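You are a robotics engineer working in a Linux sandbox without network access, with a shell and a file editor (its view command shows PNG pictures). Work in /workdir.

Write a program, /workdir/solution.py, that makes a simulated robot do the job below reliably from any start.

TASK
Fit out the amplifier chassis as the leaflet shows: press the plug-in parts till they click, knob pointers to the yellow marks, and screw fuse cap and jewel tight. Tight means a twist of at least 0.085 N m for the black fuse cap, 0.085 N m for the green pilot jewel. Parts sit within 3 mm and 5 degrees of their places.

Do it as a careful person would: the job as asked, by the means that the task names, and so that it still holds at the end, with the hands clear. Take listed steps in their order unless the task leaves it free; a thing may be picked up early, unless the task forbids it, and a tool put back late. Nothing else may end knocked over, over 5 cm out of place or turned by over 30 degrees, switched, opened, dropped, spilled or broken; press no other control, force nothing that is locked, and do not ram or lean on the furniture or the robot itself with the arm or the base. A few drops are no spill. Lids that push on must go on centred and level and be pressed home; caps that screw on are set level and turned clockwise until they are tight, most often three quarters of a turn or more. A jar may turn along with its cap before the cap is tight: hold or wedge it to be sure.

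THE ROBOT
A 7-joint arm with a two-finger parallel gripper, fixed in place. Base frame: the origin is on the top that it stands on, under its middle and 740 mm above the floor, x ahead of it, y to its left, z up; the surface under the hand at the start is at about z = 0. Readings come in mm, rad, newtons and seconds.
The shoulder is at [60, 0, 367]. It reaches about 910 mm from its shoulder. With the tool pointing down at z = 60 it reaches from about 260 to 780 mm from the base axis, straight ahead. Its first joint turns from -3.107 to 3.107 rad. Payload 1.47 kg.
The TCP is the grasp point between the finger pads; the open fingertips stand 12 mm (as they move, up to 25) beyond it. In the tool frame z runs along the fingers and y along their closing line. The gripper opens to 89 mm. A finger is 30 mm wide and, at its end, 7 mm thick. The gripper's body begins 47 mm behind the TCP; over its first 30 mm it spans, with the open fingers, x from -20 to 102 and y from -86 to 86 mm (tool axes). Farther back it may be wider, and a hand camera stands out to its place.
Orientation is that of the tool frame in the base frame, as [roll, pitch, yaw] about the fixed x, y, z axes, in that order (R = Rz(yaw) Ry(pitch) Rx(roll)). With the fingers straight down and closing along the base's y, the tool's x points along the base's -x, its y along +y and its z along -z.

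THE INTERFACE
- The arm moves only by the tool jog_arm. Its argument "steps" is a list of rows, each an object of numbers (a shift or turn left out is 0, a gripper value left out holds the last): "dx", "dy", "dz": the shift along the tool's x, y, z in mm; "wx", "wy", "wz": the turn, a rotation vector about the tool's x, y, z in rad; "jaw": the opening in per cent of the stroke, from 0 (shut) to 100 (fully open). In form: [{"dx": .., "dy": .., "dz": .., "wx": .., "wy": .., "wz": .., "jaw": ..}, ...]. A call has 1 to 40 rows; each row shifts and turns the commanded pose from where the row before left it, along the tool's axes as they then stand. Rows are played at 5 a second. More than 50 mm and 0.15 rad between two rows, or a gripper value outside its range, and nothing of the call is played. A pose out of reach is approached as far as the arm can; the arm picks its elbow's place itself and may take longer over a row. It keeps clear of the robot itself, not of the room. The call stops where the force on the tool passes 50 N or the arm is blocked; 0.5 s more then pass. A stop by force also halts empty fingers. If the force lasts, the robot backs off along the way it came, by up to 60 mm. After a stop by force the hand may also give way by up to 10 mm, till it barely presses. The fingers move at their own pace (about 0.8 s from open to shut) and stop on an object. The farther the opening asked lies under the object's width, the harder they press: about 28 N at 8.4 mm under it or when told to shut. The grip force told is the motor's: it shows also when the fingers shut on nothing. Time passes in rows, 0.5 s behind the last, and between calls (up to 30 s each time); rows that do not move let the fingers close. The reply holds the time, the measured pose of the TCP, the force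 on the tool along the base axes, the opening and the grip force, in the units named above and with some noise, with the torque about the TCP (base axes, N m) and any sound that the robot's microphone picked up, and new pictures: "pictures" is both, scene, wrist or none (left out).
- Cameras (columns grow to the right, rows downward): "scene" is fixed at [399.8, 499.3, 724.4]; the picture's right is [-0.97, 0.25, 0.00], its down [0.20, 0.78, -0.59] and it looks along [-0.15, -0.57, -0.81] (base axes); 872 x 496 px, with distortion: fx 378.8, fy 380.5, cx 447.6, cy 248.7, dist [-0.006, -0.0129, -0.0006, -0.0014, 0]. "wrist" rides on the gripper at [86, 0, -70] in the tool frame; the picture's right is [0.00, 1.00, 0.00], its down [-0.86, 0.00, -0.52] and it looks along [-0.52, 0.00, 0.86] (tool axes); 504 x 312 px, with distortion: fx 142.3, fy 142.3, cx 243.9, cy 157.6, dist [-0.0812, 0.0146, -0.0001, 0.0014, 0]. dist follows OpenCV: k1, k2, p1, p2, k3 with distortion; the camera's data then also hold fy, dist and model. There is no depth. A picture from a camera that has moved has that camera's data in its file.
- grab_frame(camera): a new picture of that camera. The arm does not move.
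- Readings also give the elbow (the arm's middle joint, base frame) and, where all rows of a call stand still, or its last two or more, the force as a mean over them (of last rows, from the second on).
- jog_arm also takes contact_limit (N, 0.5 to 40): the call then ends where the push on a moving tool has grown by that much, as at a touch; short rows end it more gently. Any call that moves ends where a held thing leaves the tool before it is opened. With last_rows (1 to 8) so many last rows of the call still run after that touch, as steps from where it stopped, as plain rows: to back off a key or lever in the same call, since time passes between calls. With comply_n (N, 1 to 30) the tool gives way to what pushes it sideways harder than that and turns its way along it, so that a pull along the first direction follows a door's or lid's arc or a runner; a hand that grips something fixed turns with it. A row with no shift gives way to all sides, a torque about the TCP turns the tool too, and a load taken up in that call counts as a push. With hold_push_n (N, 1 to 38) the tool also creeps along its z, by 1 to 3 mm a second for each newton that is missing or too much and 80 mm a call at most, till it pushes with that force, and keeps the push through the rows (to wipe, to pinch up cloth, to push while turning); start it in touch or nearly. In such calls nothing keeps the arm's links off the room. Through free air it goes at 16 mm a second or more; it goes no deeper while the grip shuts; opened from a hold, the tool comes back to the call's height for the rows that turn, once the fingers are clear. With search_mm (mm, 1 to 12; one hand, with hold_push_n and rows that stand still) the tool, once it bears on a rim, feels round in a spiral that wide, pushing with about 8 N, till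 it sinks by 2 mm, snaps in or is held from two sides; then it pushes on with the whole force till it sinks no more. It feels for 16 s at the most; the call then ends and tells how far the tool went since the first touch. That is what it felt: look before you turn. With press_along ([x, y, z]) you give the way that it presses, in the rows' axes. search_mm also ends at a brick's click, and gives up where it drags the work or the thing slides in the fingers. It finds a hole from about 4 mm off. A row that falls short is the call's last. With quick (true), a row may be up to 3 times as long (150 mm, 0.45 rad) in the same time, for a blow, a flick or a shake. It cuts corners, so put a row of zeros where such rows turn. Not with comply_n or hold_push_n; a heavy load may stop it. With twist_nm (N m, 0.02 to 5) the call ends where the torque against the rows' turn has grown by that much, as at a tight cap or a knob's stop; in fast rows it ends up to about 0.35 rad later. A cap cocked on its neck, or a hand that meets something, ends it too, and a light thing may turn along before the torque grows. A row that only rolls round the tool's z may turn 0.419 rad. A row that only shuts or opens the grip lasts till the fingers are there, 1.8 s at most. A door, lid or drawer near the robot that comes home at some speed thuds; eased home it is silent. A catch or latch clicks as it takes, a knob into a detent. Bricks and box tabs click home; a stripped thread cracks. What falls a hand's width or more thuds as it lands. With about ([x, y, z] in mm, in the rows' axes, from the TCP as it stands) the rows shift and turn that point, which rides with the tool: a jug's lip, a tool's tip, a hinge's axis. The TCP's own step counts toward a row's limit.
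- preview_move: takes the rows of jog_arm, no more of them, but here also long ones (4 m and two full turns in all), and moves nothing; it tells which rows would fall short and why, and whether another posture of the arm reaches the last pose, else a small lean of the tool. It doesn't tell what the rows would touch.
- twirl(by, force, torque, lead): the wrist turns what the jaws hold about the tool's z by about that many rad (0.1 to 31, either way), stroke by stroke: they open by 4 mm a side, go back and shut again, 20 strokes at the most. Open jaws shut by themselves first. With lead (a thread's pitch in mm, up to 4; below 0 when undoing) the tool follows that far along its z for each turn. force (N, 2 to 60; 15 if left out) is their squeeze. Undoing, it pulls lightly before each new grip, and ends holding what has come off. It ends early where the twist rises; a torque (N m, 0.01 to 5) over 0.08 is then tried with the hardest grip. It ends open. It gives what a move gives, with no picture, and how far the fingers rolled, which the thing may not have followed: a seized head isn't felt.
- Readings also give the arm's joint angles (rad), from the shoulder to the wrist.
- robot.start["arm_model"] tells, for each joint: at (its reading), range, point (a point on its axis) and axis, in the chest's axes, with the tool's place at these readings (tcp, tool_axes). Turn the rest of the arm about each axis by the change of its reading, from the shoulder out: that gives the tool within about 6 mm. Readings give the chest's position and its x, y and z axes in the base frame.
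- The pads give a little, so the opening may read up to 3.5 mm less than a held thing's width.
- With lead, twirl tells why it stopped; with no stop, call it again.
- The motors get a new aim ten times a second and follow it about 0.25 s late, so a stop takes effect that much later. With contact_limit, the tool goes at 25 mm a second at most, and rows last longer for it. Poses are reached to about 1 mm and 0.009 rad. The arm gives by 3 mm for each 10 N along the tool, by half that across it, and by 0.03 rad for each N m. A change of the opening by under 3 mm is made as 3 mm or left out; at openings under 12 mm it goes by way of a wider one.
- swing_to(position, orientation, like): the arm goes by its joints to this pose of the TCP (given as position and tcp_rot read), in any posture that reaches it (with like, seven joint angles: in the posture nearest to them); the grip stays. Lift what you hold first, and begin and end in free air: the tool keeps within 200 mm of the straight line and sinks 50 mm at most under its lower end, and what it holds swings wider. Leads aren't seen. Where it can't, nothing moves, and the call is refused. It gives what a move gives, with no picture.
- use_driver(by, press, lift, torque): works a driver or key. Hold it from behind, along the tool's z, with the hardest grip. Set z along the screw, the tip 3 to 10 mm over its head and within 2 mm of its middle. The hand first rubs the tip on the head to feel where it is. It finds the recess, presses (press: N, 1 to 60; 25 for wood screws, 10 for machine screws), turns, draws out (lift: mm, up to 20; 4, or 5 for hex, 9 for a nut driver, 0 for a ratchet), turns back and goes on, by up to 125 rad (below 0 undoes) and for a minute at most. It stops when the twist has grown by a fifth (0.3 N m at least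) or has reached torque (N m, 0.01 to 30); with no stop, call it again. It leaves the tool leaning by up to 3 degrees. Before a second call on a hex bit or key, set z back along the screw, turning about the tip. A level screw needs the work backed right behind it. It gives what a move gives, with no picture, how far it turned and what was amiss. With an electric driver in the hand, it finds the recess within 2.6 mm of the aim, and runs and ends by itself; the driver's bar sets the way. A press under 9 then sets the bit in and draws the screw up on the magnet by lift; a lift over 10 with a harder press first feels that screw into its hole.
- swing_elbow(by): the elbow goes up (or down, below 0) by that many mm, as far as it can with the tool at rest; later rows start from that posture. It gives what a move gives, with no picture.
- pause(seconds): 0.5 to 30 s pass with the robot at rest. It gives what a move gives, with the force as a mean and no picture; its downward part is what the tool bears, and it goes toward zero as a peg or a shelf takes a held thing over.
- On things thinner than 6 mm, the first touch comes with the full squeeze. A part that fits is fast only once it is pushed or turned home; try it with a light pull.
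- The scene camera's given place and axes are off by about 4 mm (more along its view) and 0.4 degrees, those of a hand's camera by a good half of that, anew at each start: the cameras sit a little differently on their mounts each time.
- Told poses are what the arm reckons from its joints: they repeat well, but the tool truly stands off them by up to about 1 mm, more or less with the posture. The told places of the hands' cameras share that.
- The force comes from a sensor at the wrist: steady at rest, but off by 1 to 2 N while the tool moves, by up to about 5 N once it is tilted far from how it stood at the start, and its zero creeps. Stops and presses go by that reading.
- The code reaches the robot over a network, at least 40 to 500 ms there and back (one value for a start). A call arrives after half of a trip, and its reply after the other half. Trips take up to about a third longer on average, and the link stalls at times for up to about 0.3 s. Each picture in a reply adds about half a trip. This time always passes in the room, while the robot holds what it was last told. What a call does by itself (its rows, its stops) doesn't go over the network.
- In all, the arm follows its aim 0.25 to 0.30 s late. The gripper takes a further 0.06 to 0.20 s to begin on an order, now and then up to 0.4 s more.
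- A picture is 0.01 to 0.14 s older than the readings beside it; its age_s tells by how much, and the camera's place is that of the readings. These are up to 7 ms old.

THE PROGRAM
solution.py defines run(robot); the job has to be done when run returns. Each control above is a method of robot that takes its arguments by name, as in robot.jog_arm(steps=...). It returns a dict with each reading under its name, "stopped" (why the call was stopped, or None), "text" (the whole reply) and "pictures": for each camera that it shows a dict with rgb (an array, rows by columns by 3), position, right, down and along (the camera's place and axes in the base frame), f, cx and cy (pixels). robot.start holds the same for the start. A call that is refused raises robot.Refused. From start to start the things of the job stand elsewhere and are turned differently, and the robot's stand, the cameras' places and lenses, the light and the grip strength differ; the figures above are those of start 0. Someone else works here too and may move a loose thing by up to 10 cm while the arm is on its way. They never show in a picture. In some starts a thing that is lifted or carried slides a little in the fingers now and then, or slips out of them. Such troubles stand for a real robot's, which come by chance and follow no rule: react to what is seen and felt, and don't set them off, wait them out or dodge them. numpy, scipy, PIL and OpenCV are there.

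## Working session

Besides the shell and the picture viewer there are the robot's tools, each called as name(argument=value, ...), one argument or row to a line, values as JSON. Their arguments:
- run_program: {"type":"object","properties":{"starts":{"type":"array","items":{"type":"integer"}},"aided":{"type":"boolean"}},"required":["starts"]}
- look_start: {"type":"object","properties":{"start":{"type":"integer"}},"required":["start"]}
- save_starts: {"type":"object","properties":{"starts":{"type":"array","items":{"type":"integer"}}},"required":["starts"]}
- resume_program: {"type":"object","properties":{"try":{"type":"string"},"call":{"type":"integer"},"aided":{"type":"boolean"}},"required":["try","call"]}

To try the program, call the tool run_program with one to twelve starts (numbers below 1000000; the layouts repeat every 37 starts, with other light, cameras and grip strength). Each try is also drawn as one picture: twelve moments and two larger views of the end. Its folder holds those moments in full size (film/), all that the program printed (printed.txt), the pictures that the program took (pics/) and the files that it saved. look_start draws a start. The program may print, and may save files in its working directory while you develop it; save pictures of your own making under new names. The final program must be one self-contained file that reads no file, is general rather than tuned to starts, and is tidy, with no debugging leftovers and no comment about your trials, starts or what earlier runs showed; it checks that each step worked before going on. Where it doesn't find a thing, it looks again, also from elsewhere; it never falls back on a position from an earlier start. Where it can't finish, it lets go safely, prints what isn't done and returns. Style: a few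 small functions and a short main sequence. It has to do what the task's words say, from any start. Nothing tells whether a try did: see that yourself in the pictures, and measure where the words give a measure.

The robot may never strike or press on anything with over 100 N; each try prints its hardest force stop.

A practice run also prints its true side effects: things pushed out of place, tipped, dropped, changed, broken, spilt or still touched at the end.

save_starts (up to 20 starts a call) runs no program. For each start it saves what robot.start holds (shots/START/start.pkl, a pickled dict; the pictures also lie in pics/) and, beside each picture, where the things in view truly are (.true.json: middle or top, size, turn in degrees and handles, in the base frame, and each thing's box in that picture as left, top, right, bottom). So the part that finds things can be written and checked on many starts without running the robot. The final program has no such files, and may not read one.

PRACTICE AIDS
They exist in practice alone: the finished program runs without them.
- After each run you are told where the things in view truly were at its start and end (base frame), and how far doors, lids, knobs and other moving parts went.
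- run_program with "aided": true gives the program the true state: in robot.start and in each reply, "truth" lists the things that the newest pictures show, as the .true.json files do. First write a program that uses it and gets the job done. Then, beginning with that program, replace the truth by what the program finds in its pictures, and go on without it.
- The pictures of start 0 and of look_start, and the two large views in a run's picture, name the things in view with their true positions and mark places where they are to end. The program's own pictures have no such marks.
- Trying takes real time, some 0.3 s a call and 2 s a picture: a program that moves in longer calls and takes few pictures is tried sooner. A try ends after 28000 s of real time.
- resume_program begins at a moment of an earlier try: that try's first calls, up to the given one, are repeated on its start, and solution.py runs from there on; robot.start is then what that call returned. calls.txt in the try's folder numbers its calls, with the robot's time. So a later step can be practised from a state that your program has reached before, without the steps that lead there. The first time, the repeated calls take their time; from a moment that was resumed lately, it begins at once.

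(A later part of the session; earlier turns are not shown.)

```bash
cd /workdir && cat src/h_plan.py src/b_arm.py
```

```text
# ---------------------------------------------------------------- choosing holds

TRANSIT = 235.0
LEANS = 0, -7, 7, -14, 14, -22, 22, -30, 30
ROLLS = np.arange(24) * np.pi / 12


class Hold(SimpleNamespace):
    """Poses p, R of the tool in the frame of a part of some kind whose foot is at the origin and whose axis is z.
    width is what the jaws will find, opening theirs on the way in, and risk tells how poor each hold is.
    When it is put down, the part is let go at some tilt with its foot at the height rest, and settles to its attitude."""
    attitude = tilt = rest = 0

    def __getitem__(self, index):
        return Hold(**{name: value[index] if np.ndim(value) else value for name, value in vars(self).items()})

    def on(self, foot, axes):
        """The tool's poses for a part with this foot and these axes."""
        return foot + dot(axes, self.p[..., None, :]), axes @ self.R

    def load(self):
        """The held part as balls in the tool frame."""
        return carried(Part(self.kind, UP * self.kind.length / 2).balls(), -self.p @ self.R, self.R.T)

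    def descent(self, p):
        """The points by which the TCP comes down to p: one in easy reach over everything, one right above p, and p."""
        outward = (p - SHOULDER) * (1, 1, 0)
        easier = np.clip(np.clip(norm(outward), 190, 680) - norm(outward), -80, 50)
        return p + UP * (TRANSIT - p[..., 2:]) + unit(outward) * easier[..., None], p + self.kind.rise * UP, p

    def gap(self, p, R, solids):
        """Clearance of the hand at these poses, shut or open, and on its way down to them."""
        shape, p, R = p.shape[:-1], p.reshape(-1, 3), R.reshape(-1, 3, 3)
        gap, (top, above, _) = np.full(len(p), 12.0), self.descent(p)
        path = [p, p + 15 * UP, above, above + (top - above) / 4, above + (top - above) / 2]
        for opening, at in [(self.opening, at) for at in path] + [(round(np.min(self.width)), p)]:
            live = gap > -2
            gap[live] = np.minimum(gap[live], hand_clearance(opening, at[live], R[live], solids + [TABLE], 12))
        return gap.reshape(shape)

    def reach(self, arm, p, R, solids, further=()):
        """The posture in which to begin the way down to a pose and on through further ones, and its cost."""
        return arm.posture_for([(at, R) for at in self.descent(p)] + list(further), solids, self.opening)

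    def centred(self, part, p, R, solids):
        """A tight pose shifted and turned a little to where the fingers have most room, and their clearance."""
        def room(x):
            at, turned = p + x * (1, 1, 0), turn(2, x[..., 2]) @ R
            own = hand_clearance(self.opening, at, turned, part.solids())
            return np.minimum(self.gap(at, turned, solids), own + 1) - 0.15 * norm(x * (1, 1, 20))

        x = climb(room, np.zeros((1, 3)), vec(1.2, 1.2, 0.04), 8, 20)[0][0]
        p, R = p + x * (1, 1, 0), turn(2, x[2]) @ R
        return p, R, self.gap(p, R, solids)

    def clear_of_part(self):
        own = Part(self.kind, UP * self.kind.length / 2).solids()
        return self[hand_clearance(self.opening, self.p, self.R, own) > 2]


def holds_across(kind, leans, shifts, heights, margin):
    """Holds that close across the part's axis. The fingers lean from it, with the camera on the upper side if
    the lean is positive, and their tips stand at a shift from it and a height over the foot."""
    lean, shift, height = grid(np.radians(leans), shifts, heights).T
    tips, R = np.c_[shift, 0 * shift, height], turn(1, np.pi + lean)
    levels = np.arange(0.25, kind.length, 0.5)
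    radii = np.interp(levels, *kind.corners.T)
    points = np.outer(levels, UP) + vec(0, 0.55, -0.55)[:, None, None] * np.outer(radii, (1, 0, 0))
    x, z = (np.float32(np.tensordot(axis, points, (1, 2)) - dot(tips, axis)[:, None, None]) for axis in (R[..., 0], R[..., 2]))
    inset = np.minimum(PAD_WIDTH / 2 - np.abs(x), np.minimum(-z, z + PAD_LENGTH))
    widest = (((inset > -2) * np.float32(radii)).max(2) * vec(1, 0.83, 0.83)).max(1)
    touch = (inset[:, 0] > 1.5) & (radii > widest[:, None] - 0.9)
    risk = 12 / (touch.sum(1) + 4) + 0.25 * np.maximum(8 - (inset[:, 0] * touch).max(1), 0) + 0.13 * (12 - margin)
    risk += 0.015 * np.abs(touch @ (levels - kind.length / 2)) / np.maximum(touch.sum(1), 1)
    holds = Hold(kind=kind, opening=2 * kind.radius + margin, p=tips - fingertip(2 * widest)[:, None] * R[:, :, 2], R=R,
                 width=2 * widest, risk=risk, shift=shift, height=height)
    return holds[touch.any(1) & (widest > 0.72 * kind.radius)].clear_of_part()


def holds_endwise(kind, margin):
    """Holds from end to end, askew by up to 24 degrees."""
    ends = kind.corners[[1, -2], 1]
    flip, skew, shift, depth = grid([0, np.pi], np.radians(np.arange(-24, 25, 4)), np.arange(-8, 9, 2),
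                                    np.arange(4 - 0.8 * ends.min(), kind.radius, 3)).T
    R = frame(vec(-1, 0, 0), vec(0, 1, 0)) @ turn(2, flip + skew)
    width = kind.length * np.cos(skew) + ends.sum() * np.abs(np.sin(skew))
    p = UP * kind.length / 2 + shift[:, None] * R[:, :, 0] + (depth - fingertip(width))[:, None] * R[:, :, 2]
    inset = np.minimum(depth + 0.8 * ends.min(), PAD_WIDTH / 2 - np.abs(shift) - kind.length / 2 * np.abs(np.sin(skew)))
    risk = 1 + 0.25 * np.maximum(8 - inset, 0) + 2 * np.abs(skew) + 0.1 * (14 - margin)
    holds = Hold(kind=kind, opening=min(kind.length + margin, FULL_OPENING), p=p, R=R, width=width, risk=risk)
    return holds[(inset > 1.5) & (width < holds.opening - 5)]


@functools.cache
def fitting_holds(kind, lean):
    """Sets of holds from above, or with this lean, in which a part can be fitted."""
    sets = [holds_across(kind, [lean], np.arange(-7.5, 8, 2.5), kind.grip + vec(0, 2, 4, 6), margin) for margin in (12, 6)]
    for holds in sets:
        holds.risk += 0.12 * np.abs(holds.shift) + 0.1 * (holds.height - kind.grip)
    return sets


@functools.cache
def moving_holds(kind, attitude):
    """Sets of holds in which a part can be put down with its axis at this angle: upright, lying or upside down."""
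    leans = np.outer([1, -1], [0, 15, 25, 33, 40, 47, 54, 62, 75, 90, 105, 120, 130, 140, 150, 165, 180]).ravel()
    lying = attitude == kind.tilt
    sets = [holds_across(kind, leans, np.arange(-12.5, 13, 2.5), np.linspace(-4, kind.length + 4, 15), margin)
            for margin in (12, 6)] + [holds_endwise(kind, margin) for margin in (14, 8) if lying]
    slack = 0.35 if lying else max(np.arctan2(kind.corners[[1, -2], 1][int(attitude > 0)], kind.length / 2) - 0.38, 0)
    for holds in (sets := [holds for holds in sets if len(holds.p)]):
        options = []
        for off in slack * np.linspace(-1, 1, 9):
            for tilt in [attitude + off, -attitude - off][:1 + lying]:
                axes = turn(1, tilt)
                foot = UP * (kind.drop(axes[:, 2]) - axes[2, 2] * kind.length / 2)
                p, R = holds.on(foot, axes)
                gap = hand_clearance(holds.opening, p, R, [TABLE])
                fall = np.clip(2.5 - gap, 0, 12 * slack)
                risk = strain(R, gap + fall + 1) / 2 + 0.3 * fall + 1.5 * abs(off)
                options.append([risk, 0 * fall + tilt, foot[2] + fall])
        options = np.array(options)
        risk, holds.tilt, holds.rest = np.take_along_axis(options, options[:, :1].argmin(0)[None], 0)[0]
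        holds.risk, holds.attitude = holds.risk + risk, attitude
    return [holds[holds.risk < 5] for holds in sets if (holds.risk < 5).any()]


def strain(R, gap):
    """How risky a pose of the hand is, by its tilt and its clearance."""
    return np.where((gap > 1.2) & (R[..., 2, 2] < -0.33), 1.5 * (1 + R[..., 2, 2]) ** 2 + 4 / (np.maximum(gap, 0) + 0.5), np.inf)


def pickups(arm, part, sets, solids, whim):
    """Yields ways to take a part where it is, about the safest first: risk, hold and the tool's pose."""
    axes, found = frame(part.axis, UP + SKEW / 1000) @ turn(2, ROLLS), []
    for holds in sets:
        p, R = holds.on(part.at(0), axes[:, None])
        rolls, index = np.nonzero((R[..., 2, 2] < -0.33) & (np.abs(R[..., 2, 1]) < 0.3))
        p, R = p[rolls, index], R[rolls, index]
        gap = holds.gap(p, R, solids)
        risk = holds.risk[index] + strain(R, np.maximum(gap, 1.3)) + np.maximum(1.3 - gap, 0) + 8 * np.abs(R[:, 2, 1])
        risk[gap < (1.2 if part.axis[2] > 0.9 else -2)] = np.inf
        found += [(risk[i], holds[index[i]], p[i], R[i], gap[i])
                  for i in thinned(R.reshape(-1, 9), -risk, 0.15, 30) if risk[i] < 9]
    for risk, hold, p, R, gap in sorted(found, key=lambda way: way[0] + whim()):
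        if gap < 3 and part.axis[2] < 0.9 and hold.reach(arm, p, R, solids)[1] < np.inf:
            p, R, gap = hold.centred(part, p, R, solids)
        if gap > 1.2 and hold.reach(arm, p, R, solids)[1] < np.inf:
            yield risk, hold, p, R


def placements(arm, hold, feet, axes, solids):
    """Of some poses of a held part, the indices of those that the hand can give it, best first."""
    p, R = hold.on(feet, axes)
    risk = strain(R, hold.gap(p, R, solids))
    for i in np.flatnonzero(risk < np.inf):
        risk[i] += hold.reach(arm, p[i], R[i], solids)[1] / 3
    return [i for i in risk.argsort() if risk[i] < np.inf]


def set_downs(arm, hold, spots, solids):
    """Yields, for each spot where it can be done, the part as it will rest there, and the tool's pose."""
    kind, axes = hold.kind, turn(2, ROLLS[::2]) @ turn(1, hold.tilt)
    for spot in spots:
        feet = spot + UP * hold.rest - axes[..., 2] * (1, 1, 0) * kind.length / 2
        for i in placements(arm, hold, feet, axes, solids)[:1]:
            axis = unit(axes[i, :, 2] * (1, 1, 0)) * np.sin(hold.attitude) + UP * np.cos(hold.attitude)
            yield Part(kind, spot + UP * kind.drop(axis), axis), *hold.on(feet[i], axes[i])


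def plan_move(arm, part, attitude, spots, solids, whim):
    """The safest way to put a part down at a free spot in some attitude; if lying, so that it can be stood up next.
    Gives the risk, the hold, the tool's poses for taking and for putting down, and the part as it will be."""
    for risk, hold, *take in itertools.islice(pickups(arm, part, moving_holds(part.kind, attitude), solids, whim), 5):
        for goal, *put in itertools.islice(set_downs(arm, hold, spots, solids), 3):
            sequel = plan_move(arm, goal, 0, spots, solids, whim)[0] if attitude == part.kind.tilt else 0
            if sequel < np.inf:
                return max(risk, sequel), hold, take, put, goal
    return (np.inf,)


def plan_fit(arm, part, foot, solids, whim):
    """The safest way to take an upright part such that it can be set with its foot at this point:
    the hold and the tool's pose, or None."""
    for lean in LEANS:
        sets = []
        for holds in fitting_holds(part.kind, lean):
            p, R = holds.on(foot, turn(2, ROLLS[:, None]))
            risk = strain(R, holds.gap(p, R, solids))
            for row, i in enumerate(risk.argmin(1)):
                if risk[row, i] < np.inf and holds.reach(arm, p[row, i], R[row, i], solids)[0] is None:
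                    risk[row] = np.inf
            best = np.sort(risk, 0)[:4]
            sets.append(Hold(**vars(holds) | {"risk": holds.risk + np.minimum(best, best[0] + 2).mean(0)}))
        for _, hold, *take in itertools.islice(pickups(arm, part, sets, solids, whim), 4):
            if placements(arm, hold, foot, turn(2, ROLLS), solids):
                return hold, take
    return None


def plan_stroke(arm, kind, foot, angle, solids, whim):
    """How to turn a part in its socket by this angle, or by as much of it as there is room for: the hold,
    the posture in which to come down, the tool's pose at the beginning, and the angle."""
    ways = []
    for lean, share in itertools.product(LEANS, (1, 0.6, 0.35, 0.2, 0.1)):
        cost = 0.05 * abs(lean) + 1 / share
        if any(way[0] < cost + 4 for way in ways):
            continue
        axes = turn(2, ROLLS[:, None] + np.linspace(0, share * angle, 5))
        holds = fitting_holds(kind, lean)[0]
        holds = holds[np.argsort(holds.risk + 0.2 * np.abs(holds.shift))[:12]]
        p, R = holds.on(foot, axes[:, :, None])
        risk = holds.risk + strain(R, holds.gap(p, R, solids)).max(1)
        for row, i in enumerate(risk.argmin(1)):
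            if risk[row, i] < risk.min() + 1.5:
                start, *further = zip(p[row, :, i], R[row, :, i])
                q, effort = holds[i].reach(arm, *start, solids, further)
                if q is not None:
                    ways.append((cost + risk[row, i] + effort / 3 + whim(), holds[i], q, *start, share * angle))
    if not ways:
        raise Trouble(f"there is no room to turn the {kind.name}")
    return min(ways, key=lambda way: way[0])[1:]

# ---------------------------------------------------------------- the robot's shape and motion

SHOULDER = vec(60, 0, 367)
UPPER_ARM, FOREARM, WRIST = vec(52.5, 0, 293), vec(-77.5, 0, 342.5), vec(-76, 0, 247)
STAND = [Box((5, 40, 85), (135, 170, 15)), Cylinder(vec(0, 0, 0), UP, 70, 110),
         Cylinder(vec(60, 0, 100), UP, 12, 64), Cylinder(vec(60, 0, 100), UP, 190, 48)]
TABLE = Box((0, 0, -50), (2000, 2000, 50))
POSTS = [Cylinder(vec(-100, 170, 100), UP, 900, 35), Cylinder(vec(60, 0, 100), UP, 190, 62)]
JOINT_GIVE, TOOL_GIVE = 1e-6 * vec(0.7, 1.2, 1.5, 1.1, 1.0, 0.9, 1.2), 0.26  # rad for each N mm, mm for each N
FULL_OPENING = 88.9
NOTHING = np.zeros((0, 4))
PAD_WIDTH, PAD_LENGTH = 30.0, 37.0


def fingertip(opening):
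    """How far the fingertips stand beyond the TCP."""
    return np.sqrt(55.0 ** 2 - (opening / 2 - 9) ** 2) - 30


@functools.cache
def hand_balls(opening):
    """The gripper and its camera as balls in the tool frame."""
    y, z = opening / 2, fingertip(opening)
    finger = [grid(np.linspace(-11.5, 11.5, 5), [y + 3.5], z - 3.5 - vec(0, 6, 13, 21, 29, 37), [3.5]),
              grid([-4, 4], [y + 9.5], [z - 12], [4.5]), grid([-3, 3], [y + 12], [z - 21], [6]),
              grid([0], [y + 13], [z - 31], [9]), grid([-8, 8], [y + 11], [z - 47], [8]),
              grid([0], [y + 19], [z - 44], [9]), grid([0], [y + 26], [z - 59], [9]),
              grid([0], [0.75 * y + 46], [-40 - 0.72 * y], [11])]
    body = [grid([-7, 6, 19], np.linspace(-41, 41, 5), [-61], [13]), grid([3, 13], [-31, 0, 31], [-84], [23]),
            grid([-7, 13], [-31, 0, 31], [-106], [23]), grid([0], [-12, 12], [-135, -160], [40]),
            grid([-46], [-12, 12], [-97, -113], [16]), grid([93], [0], [-85], [20]),
            grid([66], [0], [-104], [12]), grid([0], [0], [-200, -240], [48])]
    finger = np.concatenate(finger)
    return np.concatenate([finger, finger * (1, -1, 1, 1)] + body)


def hand_clearance(opening, p, R, solids, far=40.0):
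    """The gap between the hand and the solids at each of many poses."""
    return np.concatenate([clearance(carried(hand_balls(opening), p[i:i + 400], R[i:i + 400]), solids, far)
                           for i in range(0, len(p) + 1, 400)])


def forward(q):
    """The tool's pose, and the arm's links as balls, at joint angles q."""
    R3 = turn(2, q[..., 0]) @ turn(1, q[..., 1]) @ turn(2, q[..., 2])
    R4 = R3 @ turn(1, q[..., 3])
    R6 = R4 @ turn(2, q[..., 4]) @ turn(1, q[..., 5])
    elbow = SHOULDER + R3 @ UPPER_ARM
    wrist = elbow + R4 @ FOREARM
    links = [carried(grid([0], [0], [-100], [62]), elbow, R3), carried(grid([0], [-45, 45], [0], [58]), elbow, R3),
             carried(grid([0], [0], [-260, -180, -100], [52]), wrist, R4),
             carried(grid([0], [-40, 40], [0], [50]), wrist, R6)]
    return wrist + R6 @ WRIST, R6 @ turn(2, q[..., 6] + np.pi), np.concatenate(links, -2)


def bearing(p):
    """The way in which points lie from the shoulder, as an angle from the base's x."""
    return np.arctan2(p[..., 1], p[..., 0] - SHOULDER[0])


def postures(p, R, limits, q7=np.linspace(-2.95, 2.95, 60)):
    """All joint angles that give this tool pose without winding the arm up, over a range of angles of the last joint."""
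    R6 = R @ turn(2, -q7 - np.pi)
    span = p - R6 @ WRIST - SHOULDER
    d, l1, l2 = norm(span), norm(UPPER_ARM), norm(FOREARM)
    sx, sz = dot(span, R6[..., 0]), dot(span, R6[..., 2])
    with np.errstate(invalid="ignore"):
        q4 = np.arccos((d * d - l1 * l1 - l2 * l2) / (2 * l1 * l2))
        q4 += np.arctan2(UPPER_ARM[0], UPPER_ARM[2]) - np.arctan2(FOREARM[0], FOREARM[2])
        span4 = FOREARM + turn(1, -q4) @ UPPER_ARM
        spread = np.arccos(span4[:, 2] / np.hypot(sx, sz))
    found = []
    for side in (1, -1):
        q6 = wrap(-np.arctan2(sx, sz) - side * spread)
        R5 = R6 @ turn(1, -q6)
        q5 = wrap(np.arctan2(0, span4[:, 0]) - np.arctan2(dot(span, R5[..., 1]), dot(span, R5[..., 0])))
        R3 = R5 @ turn(2, -q5) @ turn(1, -q4)
        q1, q3 = np.arctan2(R3[:, 1, 2], R3[:, 0, 2]), np.arctan2(R3[:, 2, 1], -R3[:, 2, 0])
        q2 = np.arccos(np.clip(R3[:, 2, 2], -1, 1))
        found += [np.stack([q1, q2, q3, q4, q5, q6, q7], 1),
                  np.stack([wrap(q1 + np.pi), -q2, wrap(q3 + np.pi), q4, q5, q6, q7], 1)]
    q = np.concatenate(found)
    winding = np.abs(q[:, 0] + q[:, 2] - bearing(p))
    return q[((q > limits[0] + 0.06) & (q < limits[1] - 0.06)).all(1) & (winding < 2.5)]


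def jacobian(q):
    """How the tool's place (in units of 300 mm) and turn follow from the joints."""
    p, R, _ = forward(np.concatenate([q[..., None, :], q[..., None, :] + 1e-4 * np.eye(7)], -2))
    W = R[..., 1:, :, :] @ np.swapaxes(R[..., :1, :, :], -1, -2)
    spin = np.stack([W[..., 2, 1], W[..., 0, 2], W[..., 1, 0]], -1)
    return np.swapaxes(np.concatenate([(p[..., 1:, :] - p[..., :1, :]) / 300, spin], -1), -1, -2) / 1e-4


def row(shift, spin):
    return dict(zip(("dx", "dy", "dz", "wx", "wy", "wz"), map(float, [*shift, *spin])))


class Trouble(Exception):
    """A step did not go as planned."""


class Arm:
    def __init__(self, robot):
        self.robot = robot
        self.limits = np.array(robot.start["arm_model"]["range"]).T
        self.load, self.bias, self.barred = NOTHING, np.zeros(6), []
        self.clicked = self.bumped = False
        self.note(robot.start)

    def note(self, reply):
        self.reply, self.q = reply, vec(*reply["joint angles"])
        self.p, self.R = vec(*reply["position"]), Rotation.from_euler("xyz", reply["tcp_rot"]).as_matrix()
        self.opening, self.wrench = reply["opening"], np.r_[reply["contact_force"], reply["ft_torque"]]
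        self.force, self.torque = np.split(self.wrench - self.bias, 2)
        self.clicked |= "snap" in reply.get("heard", "")
        self.bumped |= "passed its limit" in (reply["stopped"] or "")
        if "out of reach" in reply.get("text", ""):
            self.barred.append((self.p, self.R))
        return reply

    def jog(self, rows, **options):
        return self.note(self.robot.jog_arm(steps=rows, **options))

    def line(self, p, R=None, step=30.0, rest=0, **options):
        """Moves the tool straight to a pose, by step mm a row, and rests there for some rows."""
        R = self.R if R is None else R
        spin = rotvec(self.R.T @ R)
        n = int(np.clip(np.ceil(max(norm(p - self.p) / step, norm(spin) / 0.12)), 1, 40 - rest))
        rows = [row((p - self.p) / n @ self.R @ rotation(spin * i / n), spin / n) for i in range(n)]
        return self.jog(rows + [{}] * rest, **options)

    def go(self, p, R=None, step=30.0, tolerance=2, **options):
        """Moves the tool straight to a pose in free air and checks that it got there."""
        for _ in range(2):
            if self.line(p, R, step, rest=1, **options)["stopped"]:
                raise Trouble(f"the arm {self.reply['stopped']}")
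            if norm(self.p - p) < tolerance:
                return
        raise Trouble("the arm fell short")

    def bear(self, force, p, R):
        """Pushes straight down with about this force while the tool stays over the pose (p, R).
        The joints give under a load, and not only upward, so their aim is set against that."""
        J = jacobian(self.q) * vec(300, 300, 300, 1, 1, 1)[:, None]
        excess = self.force * (UP if force and self.opening < 2.5 else 1) - force * UP
        aim = ((J * JOINT_GIVE) @ J[:3].T + TOOL_GIVE * np.eye(6, 3)) @ excess
        aim += 0.7 * np.r_[(p - self.p) * (1, 1, 0), rotvec(R @ self.R.T)]
        return self.jog([row(aim[:3] @ self.R, aim[3:] @ self.R), {}, {}])

    def pushing(self, force):
        """The options of a call that keeps a downward push."""
        return dict(hold_push_n=force, press_along=(-UP @ self.R).tolist())

    def roll(self, angle, centre, step, rest=0, **options):
        """Turns the tool about the upright through centre, by step rad a row, and rests for some rows."""
        count, pivot = int(np.ceil(abs(angle) / step)), (centre - self.p) * (1, 1, 0) @ self.R
        return self.jog([row(0 * UP, UP @ self.R * angle / count)] * count + [{}] * rest, about=pivot.tolist(), **options)

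    def ease(self):
        """Takes a push off."""
        for _ in range(3):
            if norm(self.force) > 3:
                self.bear(0, self.p, self.R)

    def tare(self):
        """Takes the force and torque that show now, with nothing touched, for zero."""
        self.bias, self.force, self.torque = self.wrench, np.zeros(3), np.zeros(3)

    def twist(self, centre):
        """The torque on the tool about the upright through centre."""
        return self.torque[2] + np.cross(self.p - centre, self.force)[2] / 1000

    def jaws(self, opening):
        return self.jog([{"jaw": float(np.clip(100 * opening / FULL_OPENING, 0, 100))}])

    def body_clearance(self, q, solids, opening):
        """Gaps of the hand with its load, and of the links, to the solids and to the robot itself."""
        p, R, links = forward(q)
        hand = carried(np.concatenate([hand_balls(opening)[::2], hand_balls(opening)[-40:], self.load]), p, R)
        bulge = SHOULDER + (turn(2, q[..., :1]) @ vec(0, 30, -95))
        to_shoulder = (np.minimum(norm(hand[..., :3] - SHOULDER) - 103, norm(hand[..., :3] - bulge) - 124)
                       - hand[..., 3]).min(-1)
        to_forearm = (norm(hand[..., -40:, None, :3] - links[..., None, :5, :3])
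                      - hand[..., -40:, None, 3] - links[..., None, :5, 3]).min((-1, -2))
        own = np.minimum(np.minimum(to_shoulder, to_forearm), clearance(hand, STAND + POSTS))
        return clearance(hand, solids + [TABLE]), np.minimum(clearance(links, solids + STAND + POSTS[:1] + [TABLE]), own + 15)

    def posture_for(self, poses, solids, opening):
        """Joint angles at the first pose from which the arm can run through the others, and their cost."""
        path = [postures(*poses[0], self.limits)]
        if not len(path[0]) or any(norm(p - at) < 40 and norm(R - axes).max() < 0.3
                                   for p, R in poses for at, axes in self.barred):
            return None, np.inf
        cost = np.zeros(len(path[0]))
        for p, R in poses[1:]:
            nearby = postures(p, R, self.limits)
            if not len(nearby):
                return None, np.inf
            jump = norm(path[-1][:, None] - nearby)
            path.append(nearby[jump.argmin(1)])
            cost += jump.min(1) ** 2 + 10 * (jump.min(1) > 1.0)
        path = np.array(path)
        margin = np.minimum(path - self.limits[0], self.limits[1] - path).min((0, 2))
        weakest = np.linalg.svd(jacobian(path), compute_uv=False)[..., -1].min(0)
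        gap = self.body_clearance(path, solids, opening)[1].min(0)
        elbow = forward(path)[2][..., 1:3, 2].mean((0, 2))
        cost += 4 * np.maximum(0.4 - margin, 0) + 20 * np.maximum(0.15 - weakest, 0) + (660 - elbow) / 200
        cost += (40 - gap) / 30 + 10 * (gap < 15)
        cost = np.where(cost < 9, cost + 0.12 * np.abs(path[0] - self.q).sum(1), np.inf)
        return (path[0, cost.argmin()], cost.min()) if cost.min() < np.inf else (None, np.inf)

    def passable(self, a, b, ends, solids):
        """Whether straight moves of the joints from a to b touch nothing and keep the hand downward and near its line.
        Next to the ends of the way the room may be as tight as it is there."""
        t = np.linspace(0, 1, 6 + int(5 * norm(b - a).max(initial=0)))[:, None]
        q = a[:, None] + t * (b - a)[:, None]
        p, R, _ = forward(q)
        upturn = R[..., 2, 2].max(1) - R[:, [0, -1], 2, 2].max(1)
        stray = norm(p - p[:, :1] - t * (p[:, -1:] - p[:, :1])).max(1)
        sink = p[:, [0, -1], 2].min(1) - p[..., 2].min(1)
        free = (stray < 170) & (sink < 40) & (upturn < 0.25) & (R[..., 2, 2].max(1) < -0.1)
        free &= (np.abs(bearing(p)).max(1) < 2.6) & (p[..., 2].max(1) < 650)
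        if free.any():
            hand, links = self.body_clearance(q[free], solids, self.opening)
            hand_room, link_room = (gap.min() - 1 for gap in self.body_clearance(ends, solids, self.opening))
            away = 40 * norm(q[free, :, None] - ends).min(-1)
            free[free] = ((hand > np.minimum(25, np.clip(hand_room, 0, 9) + away)) & (links > min(link_room, 25))).all(1)
        return free

    def route(self, goal, solids):
        """Joint waypoints to the goal along which nothing is touched; none if there is no such way.
        Trees of free moves grow from both ends until they meet."""
        ends = np.array([self.q, goal])
        trees, fresh = [[[self.q]], [[goal]]], [[self.q]]
        for count, spread in enumerate(np.geomspace(0.15, 1.6, 40)):
            tree = trees[1 - count % 2]
            tips, new = (np.reshape([way[-1] for way in ways], (-1, 7)) for ways in (tree, fresh))
            nearest = norm(new[:, None] - tips).argmin(1)
            joined = [fresh[i] + tree[nearest[i]][::-1] for i in np.flatnonzero(self.passable(new, tips[nearest], ends, solids))]
            if joined:
                way = np.array(min(joined, key=lambda way: norm(np.diff(way, axis=0)).sum()))
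                return self.shortened(way[::-1] if count % 2 else way, solids)
            aims = self.q + CHANCE.random((60, 1)) * (goal - self.q) + spread * CHANCE.normal(size=(60, 7))
            aims = np.clip(aims, *(self.limits + [[0.1], [-0.1]]))
            nearest = norm(aims[:, None] - tips).argmin(1)
            steps = aims - tips[nearest]
            aims = tips[nearest] + unit(steps) * np.minimum(norm(steps), CHANCE.uniform(0.3, 1.5, 60))[:, None]
            fresh = [tree[nearest[i]] + [aims[i]] for i in np.flatnonzero(self.passable(tips[nearest], aims, ends, solids))]
            tree += fresh
        return []

    def shortened(self, way, solids):
        """The waypoints after the first that a way can't do without."""
        kept = [0]
        while (i := kept[-1]) < len(way) - 1:
            free = self.passable(way[i] + 0 * way[i + 1:], way[i + 1:], way[[0, -1]], solids)
            kept.append(i + 1 + np.flatnonzero(free).max(initial=0))
        return list(way[kept[1:]])

    def leg(self, q, splits=3):
        """Goes straight by the joints to a posture, in pieces if it is refused as a whole. Tells whether it did."""
        p, R, _ = forward(q)
        try:
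            self.note(self.robot.swing_to(position=p.tolist(), like=q.tolist(),
                                          orientation=Rotation.from_matrix(R).as_euler("xyz").tolist()))
        except self.robot.Refused:
            return splits > 0 and self.leg((self.q + q) / 2, splits - 1) and self.leg(q, splits - 1)
        if self.reply["stopped"]:
            raise Trouble(f"the arm {self.reply['stopped']}")
        return True

    def retreat(self):
        """Lifts the hand out of close quarters, to where it is easily turned."""
        outward = (self.p - SHOULDER) * (1, 1, 0)
        self.line(self.p + 60 * UP, step=15, contact_limit=10)
        self.line(vec(*self.p[:2], 340) + unit(outward) * (np.clip(norm(outward), 330, 600) - norm(outward)))

    def swing(self, goal, solids):
        """Goes to a posture, round the solids. Tells whether it did."""
        for _ in range(3):
            way = self.route(goal, solids)
            if way and all(map(self.leg, way)):
                return True
            if self.p[2] < 320:
                self.retreat()
            elif not way:
                break
        return False
```

```bash
cd /workdir && cat src/a_geom.py src/c_view.py src/d_chassis.py src/e_parts.py
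```

```text
import base64
import functools
import io
import itertools
import lzma
from types import SimpleNamespace

import cv2
import numpy as np
from numpy.lib.stride_tricks import sliding_window_view
from scipy.optimize import least_squares
from scipy.spatial.transform import Rotation
from scipy.special import softmax

# ---------------------------------------------------------------- geometry

UP, SKEW = np.array([0.0, 0.0, 1.0]), np.array([0.61, 0.53, 0.59])
CHANCE = np.random.default_rng(0)


def vec(*values):
    return np.array(values, float)


def norm(v):
    return np.sqrt(dot(v, v))


def dot(a, b):
    return np.einsum("...i,...i->...", a, b)


def unit(v):
    return v / np.maximum(norm(v), 1e-9)[..., None]


def wrap(angle):
    return (angle + np.pi) % (2 * np.pi) - np.pi


def heading(angle):
    """The level unit vector at this angle from the base's x."""
    return np.stack([np.cos(angle), np.sin(angle), np.zeros(np.shape(angle))], -1)


def turn(axis, angle):
    """Rotation matrices about x, y or z (axis 0, 1 or 2)."""
    j, k = (axis + 1) % 3, (axis + 2) % 3
    R = np.zeros(np.shape(angle) + (3, 3))
    R[..., axis, axis] = 1
    R[..., j, j] = R[..., k, k] = np.cos(angle)
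    R[..., k, j], R[..., j, k] = np.sin(angle), -np.sin(angle)
    return R


def frame(z, x):
    """Rotation matrices with this z axis and an x axis as near as can be to x."""
    z = unit(z)
    x = unit(x - z * dot(x, z)[..., None])
    return np.stack(np.broadcast_arrays(x, np.cross(z, x), z), -1)


def rotvec(R):
    return Rotation.from_matrix(R).as_rotvec()


def rotation(v):
    return Rotation.from_rotvec(v).as_matrix()


def angle_between(a, b):
    return np.arctan2(norm(np.cross(a, b)), dot(a, b))


def grid(*axes):
    """All combinations of the values, one column for each axis."""
    return np.stack(np.meshgrid(*axes, indexing="ij"), -1).reshape(-1, len(axes)).astype(float)


def climb(score, starts, spread, rounds=10, tries=24):
    """Moves each row of starts to where score is highest nearby. Gives the rows and their scores."""
    x, rng = starts, np.random.default_rng(0)
    for shrink in np.geomspace(1, 0.08, rounds):
        steps = shrink * spread * rng.normal(size=(len(x), tries // 2, x.shape[1]))
        trials = x[:, None] + np.concatenate([steps, -steps, 0 * steps[:, :1]], 1)
        scores = score(trials)
        best = np.take_along_axis(trials, np.argsort(-scores)[:, :4, None], 1)
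        x = vec(0.5, 0.25, 0.15, 0.1) @ best
    return x, score(x[:, None])[:, 0]


class Place:
    """A level frame on the table."""

    def __init__(self, x, y, yaw):
        self.pose, self.R = vec(x, y, yaw), turn(2, yaw)

    def at(self, *local):
        return self.put(vec(*local))

    def put(self, points):
        return vec(*self.pose[:2], 0) + points @ self.R.T

    def take(self, points):
        return (points - vec(*self.pose[:2], 0)) @ self.R

    def box(self, centre, half):
        return Box(self.at(*centre), half, self.R)


class Box:
    def __init__(self, centre, half, R=np.eye(3)):
        self.centre, self.half, self.R = np.asarray(centre, float), np.asarray(half, float), R

    def distance(self, points):
        d = np.abs((points - self.centre) @ self.R) - self.half
        return norm(np.maximum(d, 0)) + np.minimum(d.max(-1), 0)

    def hull(self):
        return self.centre + (grid(*[np.linspace(-1, 1, 9)] * 3) * self.half) @ self.R.T


class Cylinder:
    def __init__(self, foot, axis, length, radius):
        self.centre, self.axis = foot + axis * length / 2, axis
        self.half = vec(radius, length / 2)

    def distance(self, points):
        offset = points - self.centre
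        along = offset @ self.axis
        a = np.sqrt(np.maximum(dot(offset, offset) - along ** 2, 0)) - self.half[0]
        b = np.abs(along) - self.half[1]
        return np.hypot(np.maximum(a, 0), np.maximum(b, 0)) + np.minimum(np.maximum(a, b), 0)

    def hull(self):
        rim = self.half[0] * heading(np.arange(16) * np.pi / 8) @ frame(self.axis, SKEW).T
        return self.centre + np.concatenate([rim - self.half[1] * self.axis, rim + self.half[1] * self.axis])


def clearance(balls, solids, far=40.0):
    """Least gap between sets of balls (..., n, [x, y, z, radius]) and the solids."""
    points, radii = balls[..., :3].reshape(-1, *balls.shape[-2:-1], 3), balls[..., 3].reshape(-1, balls.shape[-2])
    gap = np.full(radii.shape[0], float(far))
    low, high, reach = points.min(0, initial=1e4), points.max(0, initial=-1e4), radii.max(0, initial=0) + far
    for solid in solids:
        near = norm(np.clip(solid.centre, low, high) - solid.centre) < norm(solid.half) + reach
        if near.any():
            gap = np.minimum(gap, (solid.distance(points[:, near]) - radii[:, near]).min(-1))
    return gap.reshape(balls.shape[:-2])


def carried(balls, p, R):
    """Balls given in a frame, placed at the poses (p, R) of that frame."""
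    points = p[..., None, :] + balls[:, :3] @ np.swapaxes(R, -1, -2)
    return np.concatenate([points, np.broadcast_to(balls[:, 3:], points.shape[:-1] + (1,))], -1)


# ---------------------------------------------------------------- pictures

DECK_TOP, BLOCK_FACE, PRINT, CLOTH, FIRST_KIND = range(1, 6)


def network(rgb, channels, layers, outputs, weights):
    """Runs a small convolutional network over a picture; its outputs are maps. The layers are
    b: a residual block, d: down to half the size, u: up again. The weights are signed bytes, packed."""
    stream = io.BytesIO(lzma.decompress(base64.b85decode("".join(weights.split()))))

    def take(*shape):
        return np.frombuffer(stream.read(np.prod(shape)), np.int8).reshape(shape) / np.float32(48)

    tones = np.log((np.pad(rgb, ((1, 1), (1, 1), (0, 0)), "edge") + np.float32(8)) / 128)
    tones = tones @ np.float32([[-1.2, 4.8, 0], [-0.4, -8.4, 1.5], [1.6, 3.6, 0]]) + np.float32([1.2, 0, 0])
    x = np.tensordot(sliding_window_view(tones, (4, 4), (0, 1))[::2, ::2], take(3, 4, 4, channels), 3) + take(channels)
    skipped = []
    for layer in layers:
        if layer == "d":
            skipped.append(x)
            x = cv2.resize(x, None, fx=0.5, fy=0.5)
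        elif layer == "u":
            x = (cv2.resize(x, None, fx=2, fy=2) + skipped.pop()) / 2
        else:
            hidden = np.maximum(np.tensordot(x, take(channels, channels), 1) + take(channels), 0)
            x = x + cv2.merge([cv2.filter2D(plane, -1, take(3, 3), borderType=cv2.BORDER_CONSTANT)
                               for plane in cv2.split(hidden)])
    return np.tensordot(x, take(channels, outputs), 1) + take(outputs)


class View:
    """A picture with its camera. mount corrects the camera's given place and axes."""

    def __init__(self, picture, mount=np.zeros(6)):
        self.rgb = picture["rgb"].astype(np.uint8)
        self.told_p = vec(*picture["position"])
        self.told_R = Rotation.from_matrix(vec(picture["right"], picture["down"], picture["along"]).T).as_matrix()
        self.f, self.middle = vec(picture["f"], picture.get("fy", picture["f"])), vec(picture["cx"], picture["cy"])
        self.dist, self.size = vec(*picture["dist"]), vec(*self.rgb.shape[1::-1])
        self.clear = np.ones(self.rgb.shape[:2], np.uint8)
        self.remount(mount)
        self.read()

    def read(self):
        """Notes, as bytes, the chance of each class at each pixel, and the lead of each kind of part over them."""
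        height, width = self.clear.shape
        maps = network(np.pad(self.rgb, ((0, -height % 16), (0, -width % 16), (0, 0)), "edge"), **CLASS_NET)
        chances = np.moveaxis(softmax(cv2.resize(maps, None, fx=2, fy=2)[:height, :width], -1), -1, 0).copy()
        self.classes = np.uint8(255 * chances[:FIRST_KIND])
        leads = np.arctanh(0.9 * (chances[FIRST_KIND:] - chances[:FIRST_KIND].sum(0)))
        self.evidence = dict(zip(KINDS, np.uint8(128.5 + 86 * leads)))

    def remount(self, mount):
        self.mount, self.p, self.R = mount, self.told_p + self.told_R @ mount[:3], self.told_R @ rotation(mount[3:])

    def project(self, points):
        """Columns and rows of points; points outside the field of view land outside the picture."""
        local = (points - self.p.astype(points.dtype)) @ self.R.astype(points.dtype)
        depth = np.maximum(local[..., 2], 1e-3)
        x, y = local[..., 0] / depth, local[..., 1] / depth
        k1, k2, p1, p2, k3, fx, fy, cx, cy = np.r_[self.dist, self.f, self.middle].tolist()
        r2 = np.minimum(x * x + y * y, 1.3 * float(norm(self.size / 2 / self.f)) ** 2)
        gain = 1 + r2 * (k1 + r2 * (k2 + r2 * k3)) + 2 * (p1 * np.clip(y, -3, 3) + p2 * np.clip(x, -3, 3))
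        return np.stack([(x * gain + p2 * r2) * fx + cx, (y * gain + p1 * r2) * fy + cy], -1)

    def pick(self, image, points):
        """Values of an image of this picture's size where the points show, zero outside it."""
        return sample(image, self.project(points))

    def outline(self, points, grow=0):
        """A mask of the pixels that the hull of the points covers, grown by some pixels."""
        mask = np.zeros_like(self.clear)
        ahead = points[unit(points - self.p) @ self.R[:, 2] > 0.15]
        if len(ahead) > 2:
            corners = cv2.convexHull(np.round(self.project(ahead)).astype(np.int32))
            cv2.fillConvexPoly(mask, corners, 1)
            if grow:
                cv2.polylines(mask, [corners], True, 1, 2 * grow)
        return mask > 0

    def hide(self, balls):
        """Marks what these balls cover as not to be trusted."""
        for ball in balls[(balls[:, :3] - self.p) @ self.R[:, 2] > balls[:, 3]]:
            sight = frame(ball[:3] - self.p, self.R[:, 0])
            self.clear[self.outline(ball[:3] + (ball[3] + 2) * heading(np.arange(12) * np.pi / 6) @ sight.T)] = 0


def sample(image, pixels):
    flat = np.clip(pixels, -9, 9999).astype(np.float32).reshape(-1, 2)
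    rows = np.concatenate([flat, np.zeros((1024 - len(flat) % 1024, 2), np.float32)]).reshape(-1, 1024, 2)
    values = cv2.remap(image, rows, None, cv2.INTER_LINEAR)
    return values.reshape((-1,) + image.shape[2:])[:len(flat)].reshape(pixels.shape[:-1] + image.shape[2:])


def disc(radius):
    return cv2.getStructuringElement(cv2.MORPH_ELLIPSE, (2 * radius + 1,) * 2)


def sheet(xs, ys, z):
    """A level sheet of points, x growing to the right and y downward."""
    return np.stack(np.broadcast_arrays(xs, ys[:, None], z), -1)


def overhead(views, label, points):
    """The chance of a class at the points, the nearest views counting most."""
    total, weights = 0, 1e-12
    for view in views:
        pixels = view.project(points.astype(np.float32))
        weight = sample(view.clear, pixels) * (200 / norm(points - view.p)) ** 6
        total, weights = total + weight * sample(view.classes[label], pixels), weights + weight
    return np.float32(total / weights / 255)

# ---------------------------------------------------------------- the chassis

DECK = 52.0
PREAMPS = [(-155, -2), (-100, -2), (-45, -2)]
OUTPUTS, RECTIFIER = [(-68, 65), (-3, 65)], (64, 65)
CLAMPS, LINK = [(22, -4), (87, -4)], (152, -10)
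SHAFTS, PILOT, FUSE = [(-155, -70), (-100, -70), (-45, -70), (10, -70)], (85, -70), (152, -70)


def ring(inner, outer):
    return lambda x, y: np.abs(np.hypot(x, y) - (inner + outer) / 2) < (outer - inner) / 2, outer + 3, outer + 3


def word(width):
    return lambda x, y: (np.abs(x) < width / 2) & (np.abs(y) < 2.25), width / 2 + 3, 5.25


ARROW = lambda x, y: (y < 3) & (np.abs(x) < (y + 6) / 2), 7.5, 7.5
MARKS = ([(vec(x, y, DECK + 7.3), ring(6.5, 13)) for x, y in PREAMPS]
         + [(vec(x, y, DECK + 12.6), ring(10, 17.5)) for x, y in OUTPUTS]
         + [(vec(x, y, DECK + 14), ring(15.7, 18.5)) for x, y in CLAMPS]
         + [(vec(x, y + 22.05, DECK), ARROW) for x, y in SHAFTS]
         + [(vec(x - 0.55, y - below, DECK), word(width)) for (x, y), below, width in zip(
             PREAMPS + OUTPUTS + [RECTIFIER, LINK] + SHAFTS + [PILOT, FUSE],
             [22.9] * 3 + [24.95] * 3 + [21.3] + [21.05] * 6, (27, 27, 27, 26, 26, 31, 14, 17, 19, 28, 29, 18, 17))])


def rough_chassis(views):
    """The chassis' place from pictures taken high above it, or None. Its back is toward the leaflet."""
    cells = sheet(np.arange(-500, 900, 4.0), np.arange(-800, 800, 4.0), DECK)
    deck = cv2.morphologyEx(np.uint8(overhead(views, DECK_TOP, cells) > 0.5), cv2.MORPH_OPEN, disc(2))
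    deck = cv2.morphologyEx(cv2.morphologyEx(deck, cv2.MORPH_CLOSE, disc(3)), cv2.MORPH_OPEN, disc(4))
    count, labels, stats, _ = cv2.connectedComponentsWithStats(deck)
    if count < 2:
        return None
    middle, size, angle = cv2.minAreaRect(np.float32(cells[labels == 1 + stats[1:, 4].argmax(), :2]))
    if np.abs(np.sort(size) - (200, 380)).max() > 35:
        return None
    places = [Place(*middle, np.radians(angle + 90 * (size[1] > size[0]) + flip)) for flip in (0, 180)]
    behind = grid(np.arange(-200, 200, 20), np.arange(230, 330, 20), [DECK])
    return max(places, key=lambda place: overhead(views, PRINT, place.put(behind)).mean())


def sight_mark(view, place, mark, reach):
    """The pixel at which a mark shows within reach mm of where it is expected, or None."""
    (centre, (inside, half_x, half_y)), n = mark, int(2 * reach)
    xs, ys = (np.arange(-int(2 * half) - n, int(2 * half) + n + 1) / 2 for half in (half_x, half_y))
    pixels = view.project(place.put(centre + sheet(xs, ys, 0)))
    blur = 0.8 / min(norm(pixels[0, 1] - pixels[0, 0]), norm(pixels[1, 0] - pixels[0, 0]))
    if blur > 3.6 or sample(view.clear, pixels[n:-n, n:-n]).min() < 1:
        return None
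    pattern = cv2.GaussianBlur(inside(*np.meshgrid(xs, ys)).astype(np.float32), (0, 0), blur)[n:-n, n:-n]
    match = cv2.matchTemplate(sample(view.rgb[..., 0].astype(np.float32), pixels), pattern, cv2.TM_CCOEFF_NORMED)
    row, column = np.unravel_index(match.argmax(), match.shape)
    if not (0 < row < 2 * n and 0 < column < 2 * n and match.max() > 0.78):
        return None
    peak = [i - n + (a - c) / (a - 2 * b + c) / 2
            for i, (a, b, c) in ((column, match[row, column - 1:column + 2]), (row, match[row - 1:row + 2, column]))]
    return view.project(place.put(centre + vec(*peak, 0) / 2))


def fit_chassis(views, place, reaches=(4, 2.5), calibrate=False):
    """The chassis' place from its marks, with the camera's mount if asked, and the number of marks that agree."""
    guess, mount, start = place.pose, views[0].mount, place.pose
    for reach in reaches:
        sights = [[(mark[0], pixel) for mark in MARKS
                   if (pixel := sight_mark(view, Place(*guess), mark, reach)) is not None] for view in views]
        if sum(map(len, sights)) < 3:
            return place, 0

        def misses(x):
            for view in views:
                view.remount(x[3:] if calibrate else mount)
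            miss = [view.project(Place(*x[:3]).put(np.array([s[0] for s in seen]))) - [s[1] for s in seen]
                    for view, seen in zip(views, sights) if seen]
            return np.r_[(x[:3] - start) * (0.01, 0.01, 3), x[3:] * vec(0.1, 0.1, 0.1, 50, 50, 50)[:len(x) - 3],
                         np.concatenate(miss).ravel()]

        fit = least_squares(misses, np.r_[guess, views[0].mount] if calibrate else guess, loss="cauchy", f_scale=0.5,
                            x_scale="jac")
        guess, miss = fit.x[:3], misses(fit.x)[len(fit.x):].reshape(-1, 2)
    return Place(*guess), int((norm(miss) < 0.8).sum())

# ---------------------------------------------------------------- the parts


class Kind:
    """A round part. profile gives its radius at some heights over its foot; grip is the height down to which the
    fingers reach when it is fitted, tilt that of its axis when it lies, sunk its depth in a block's hole,
    and rise how far it is lifted to clear its socket."""

    def __init__(self, name, profile, grip, tilt=90, sunk=0, rise=42):
        self.name, self.grip, self.tilt, self.sunk, self.rise = name, grip, np.radians(tilt), sunk, rise
        self.corners = vec((0, 0), *profile, (profile[-1][0], 0))
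        self.length, self.radius = self.corners.max(0)
        self.spans = [(a[0], b[0], max(a[1], b[1])) for a, b in zip(self.corners, self.corners[1:]) if b[0] > a[0]]
        heights = np.r_[self.corners[1:-1, 0], np.linspace(0.01, self.length - 0.01, 2 + int(self.length / 14))]
        radii = np.r_[self.corners[1:-1, 1], np.interp(heights[len(profile):], *self.corners.T)]
        self.skin = (heading(np.arange(12) * np.pi / 6)[:, None] * radii[:, None]
                     + np.outer(heights - self.length / 2, UP)).reshape(-1, 3)

    def drop(self, axes):
        """How far its lowest point lies under its middle."""
        rise = axes[..., 2:]
        return (self.corners[:, 1] * np.sqrt(np.abs(1 - rise ** 2)) - (self.corners[:, 0] - self.length / 2) * rise).max(-1)

    @functools.cache
    def surface(self, count):
        """Points spread over the part as it shows from +x, measured from its middle, and their normals,
        which are as long as the area that they stand for."""
        steps, t = np.diff(self.corners, axis=0), (np.arange(400) + 0.5) / 400
        line, slope = self.corners[:-1, None] + t[:, None] * steps[:, None], unit(steps)
        facing = np.where(np.abs(slope[:, 1]) < 0.15, 0.5, 1)
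        area = np.cumsum(2 * np.pi * line[..., 1] * (facing * norm(steps))[:, None] / len(t))
        piece, i = np.divmod(np.searchsorted(area, (np.arange(count) + 0.5) / count * area[-1]), len(t))
        outward = heading(wrap(2.39996 * np.arange(count)) * facing[piece])
        points = outward * line[piece, i, 1:] + np.outer(line[piece, i, 0] - self.length / 2, UP)
        normals = outward * slope[piece, :1] - np.outer(slope[piece, 1], UP)
        return np.float32(points), np.float32(normals * area[-1] / count)


KINDS = OUTPUT_VALVE, RECTIFIER_VALVE, CAPACITOR, PREAMP_VALVE, CAN, LINK_PLUG, CARTRIDGE, FUSE_CAP, BULB, JEWEL, KNOB = (
    Kind("output valve", [(0, 9.5), (12, 9.5), (12, 16), (36, 16), (78, 15.3), (88, 11), (93, 1)], 55, sunk=12),
    Kind("rectifier valve", [(0, 9.5), (12, 9.5), (12, 16), (36, 16), (45, 14.5), (66, 18.7), (86, 14), (95, 10), (99, 1)],
         54, tilt=86, sunk=12),
    Kind("capacitor", [(0, 15), (62, 15)], 38),
    Kind("preamp valve", [(0, 6), (7, 6), (8, 10.5), (46, 10.5), (53, 7), (59, 1)], 24, sunk=7),
    Kind("screening can", [(0, 14.4), (64, 14.4)], 40, rise=78),
    Kind("link plug", [(0, 6), (7, 6), (7, 12), (25, 12)], 11, sunk=7),
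    Kind("fuse", [(0, 3.2), (32, 3.2)], 21.5, sunk=13),
    Kind("fuse cap", [(0, 10.3), (28, 10.3)], 10),
    Kind("pilot bulb", [(0, 4.5), (12, 4.5), (17, 5.4), (22, 4), (24, 1)], 14, sunk=12),
    Kind("jewel", [(0, 12.4), (17, 12.4), (22, 11), (27, 7), (29, 1)], 6),
    Kind("knob", [(0, 14), (3, 14), (3, 11.3), (19, 10.5)], 6, tilt=99))


class Part:
    def __init__(self, kind, middle, axis=UP):
        self.kind, self.middle, self.axis, self.sureness = kind, middle, axis, 1.0

    def at(self, height):
        return self.middle + np.multiply.outer(height - self.kind.length / 2, self.axis)

    def solids(self):
        return [Cylinder(self.at(low), self.axis, high - low, radius) for low, high, radius in self.kind.spans]

    def hull(self):
        return self.middle + self.kind.skin @ frame(self.axis, SKEW).T

    def balls(self):
        radius = min(self.kind.radius, self.kind.length / 2)
        return np.c_[self.at(np.linspace(radius, self.kind.length - radius, 5)), np.full(5, self.kind.radius)]


# In the leaflet's order: the kind, its sockets, the height of its foot when it is home and that under which
# it has entered, and the push that it is given in the fingers.
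LEAFLET = [(OUTPUT_VALVE, OUTPUTS, 53.5, 60.5, 26), (RECTIFIER_VALVE, [RECTIFIER], 53.5, 60.5, 26),
           (CAPACITOR, CLAMPS, 51.6, 61, 12), (PREAMP_VALVE, PREAMPS, 52.4, 58.2, 26), (CAN, PREAMPS, 51.1, 55.5, 8),
           (LINK_PLUG, [LINK], 52.5, 57.8, 26), (CARTRIDGE, [FUSE], 51.5, 57, 0), (FUSE_CAP, [FUSE], 61.0, 66.5, 0),
           (BULB, [PILOT], 52.1, 59, 26), (JEWEL, [PILOT], 56.8, 62.5, 0), (KNOB, SHAFTS, 54.1, 63, 0)]
```

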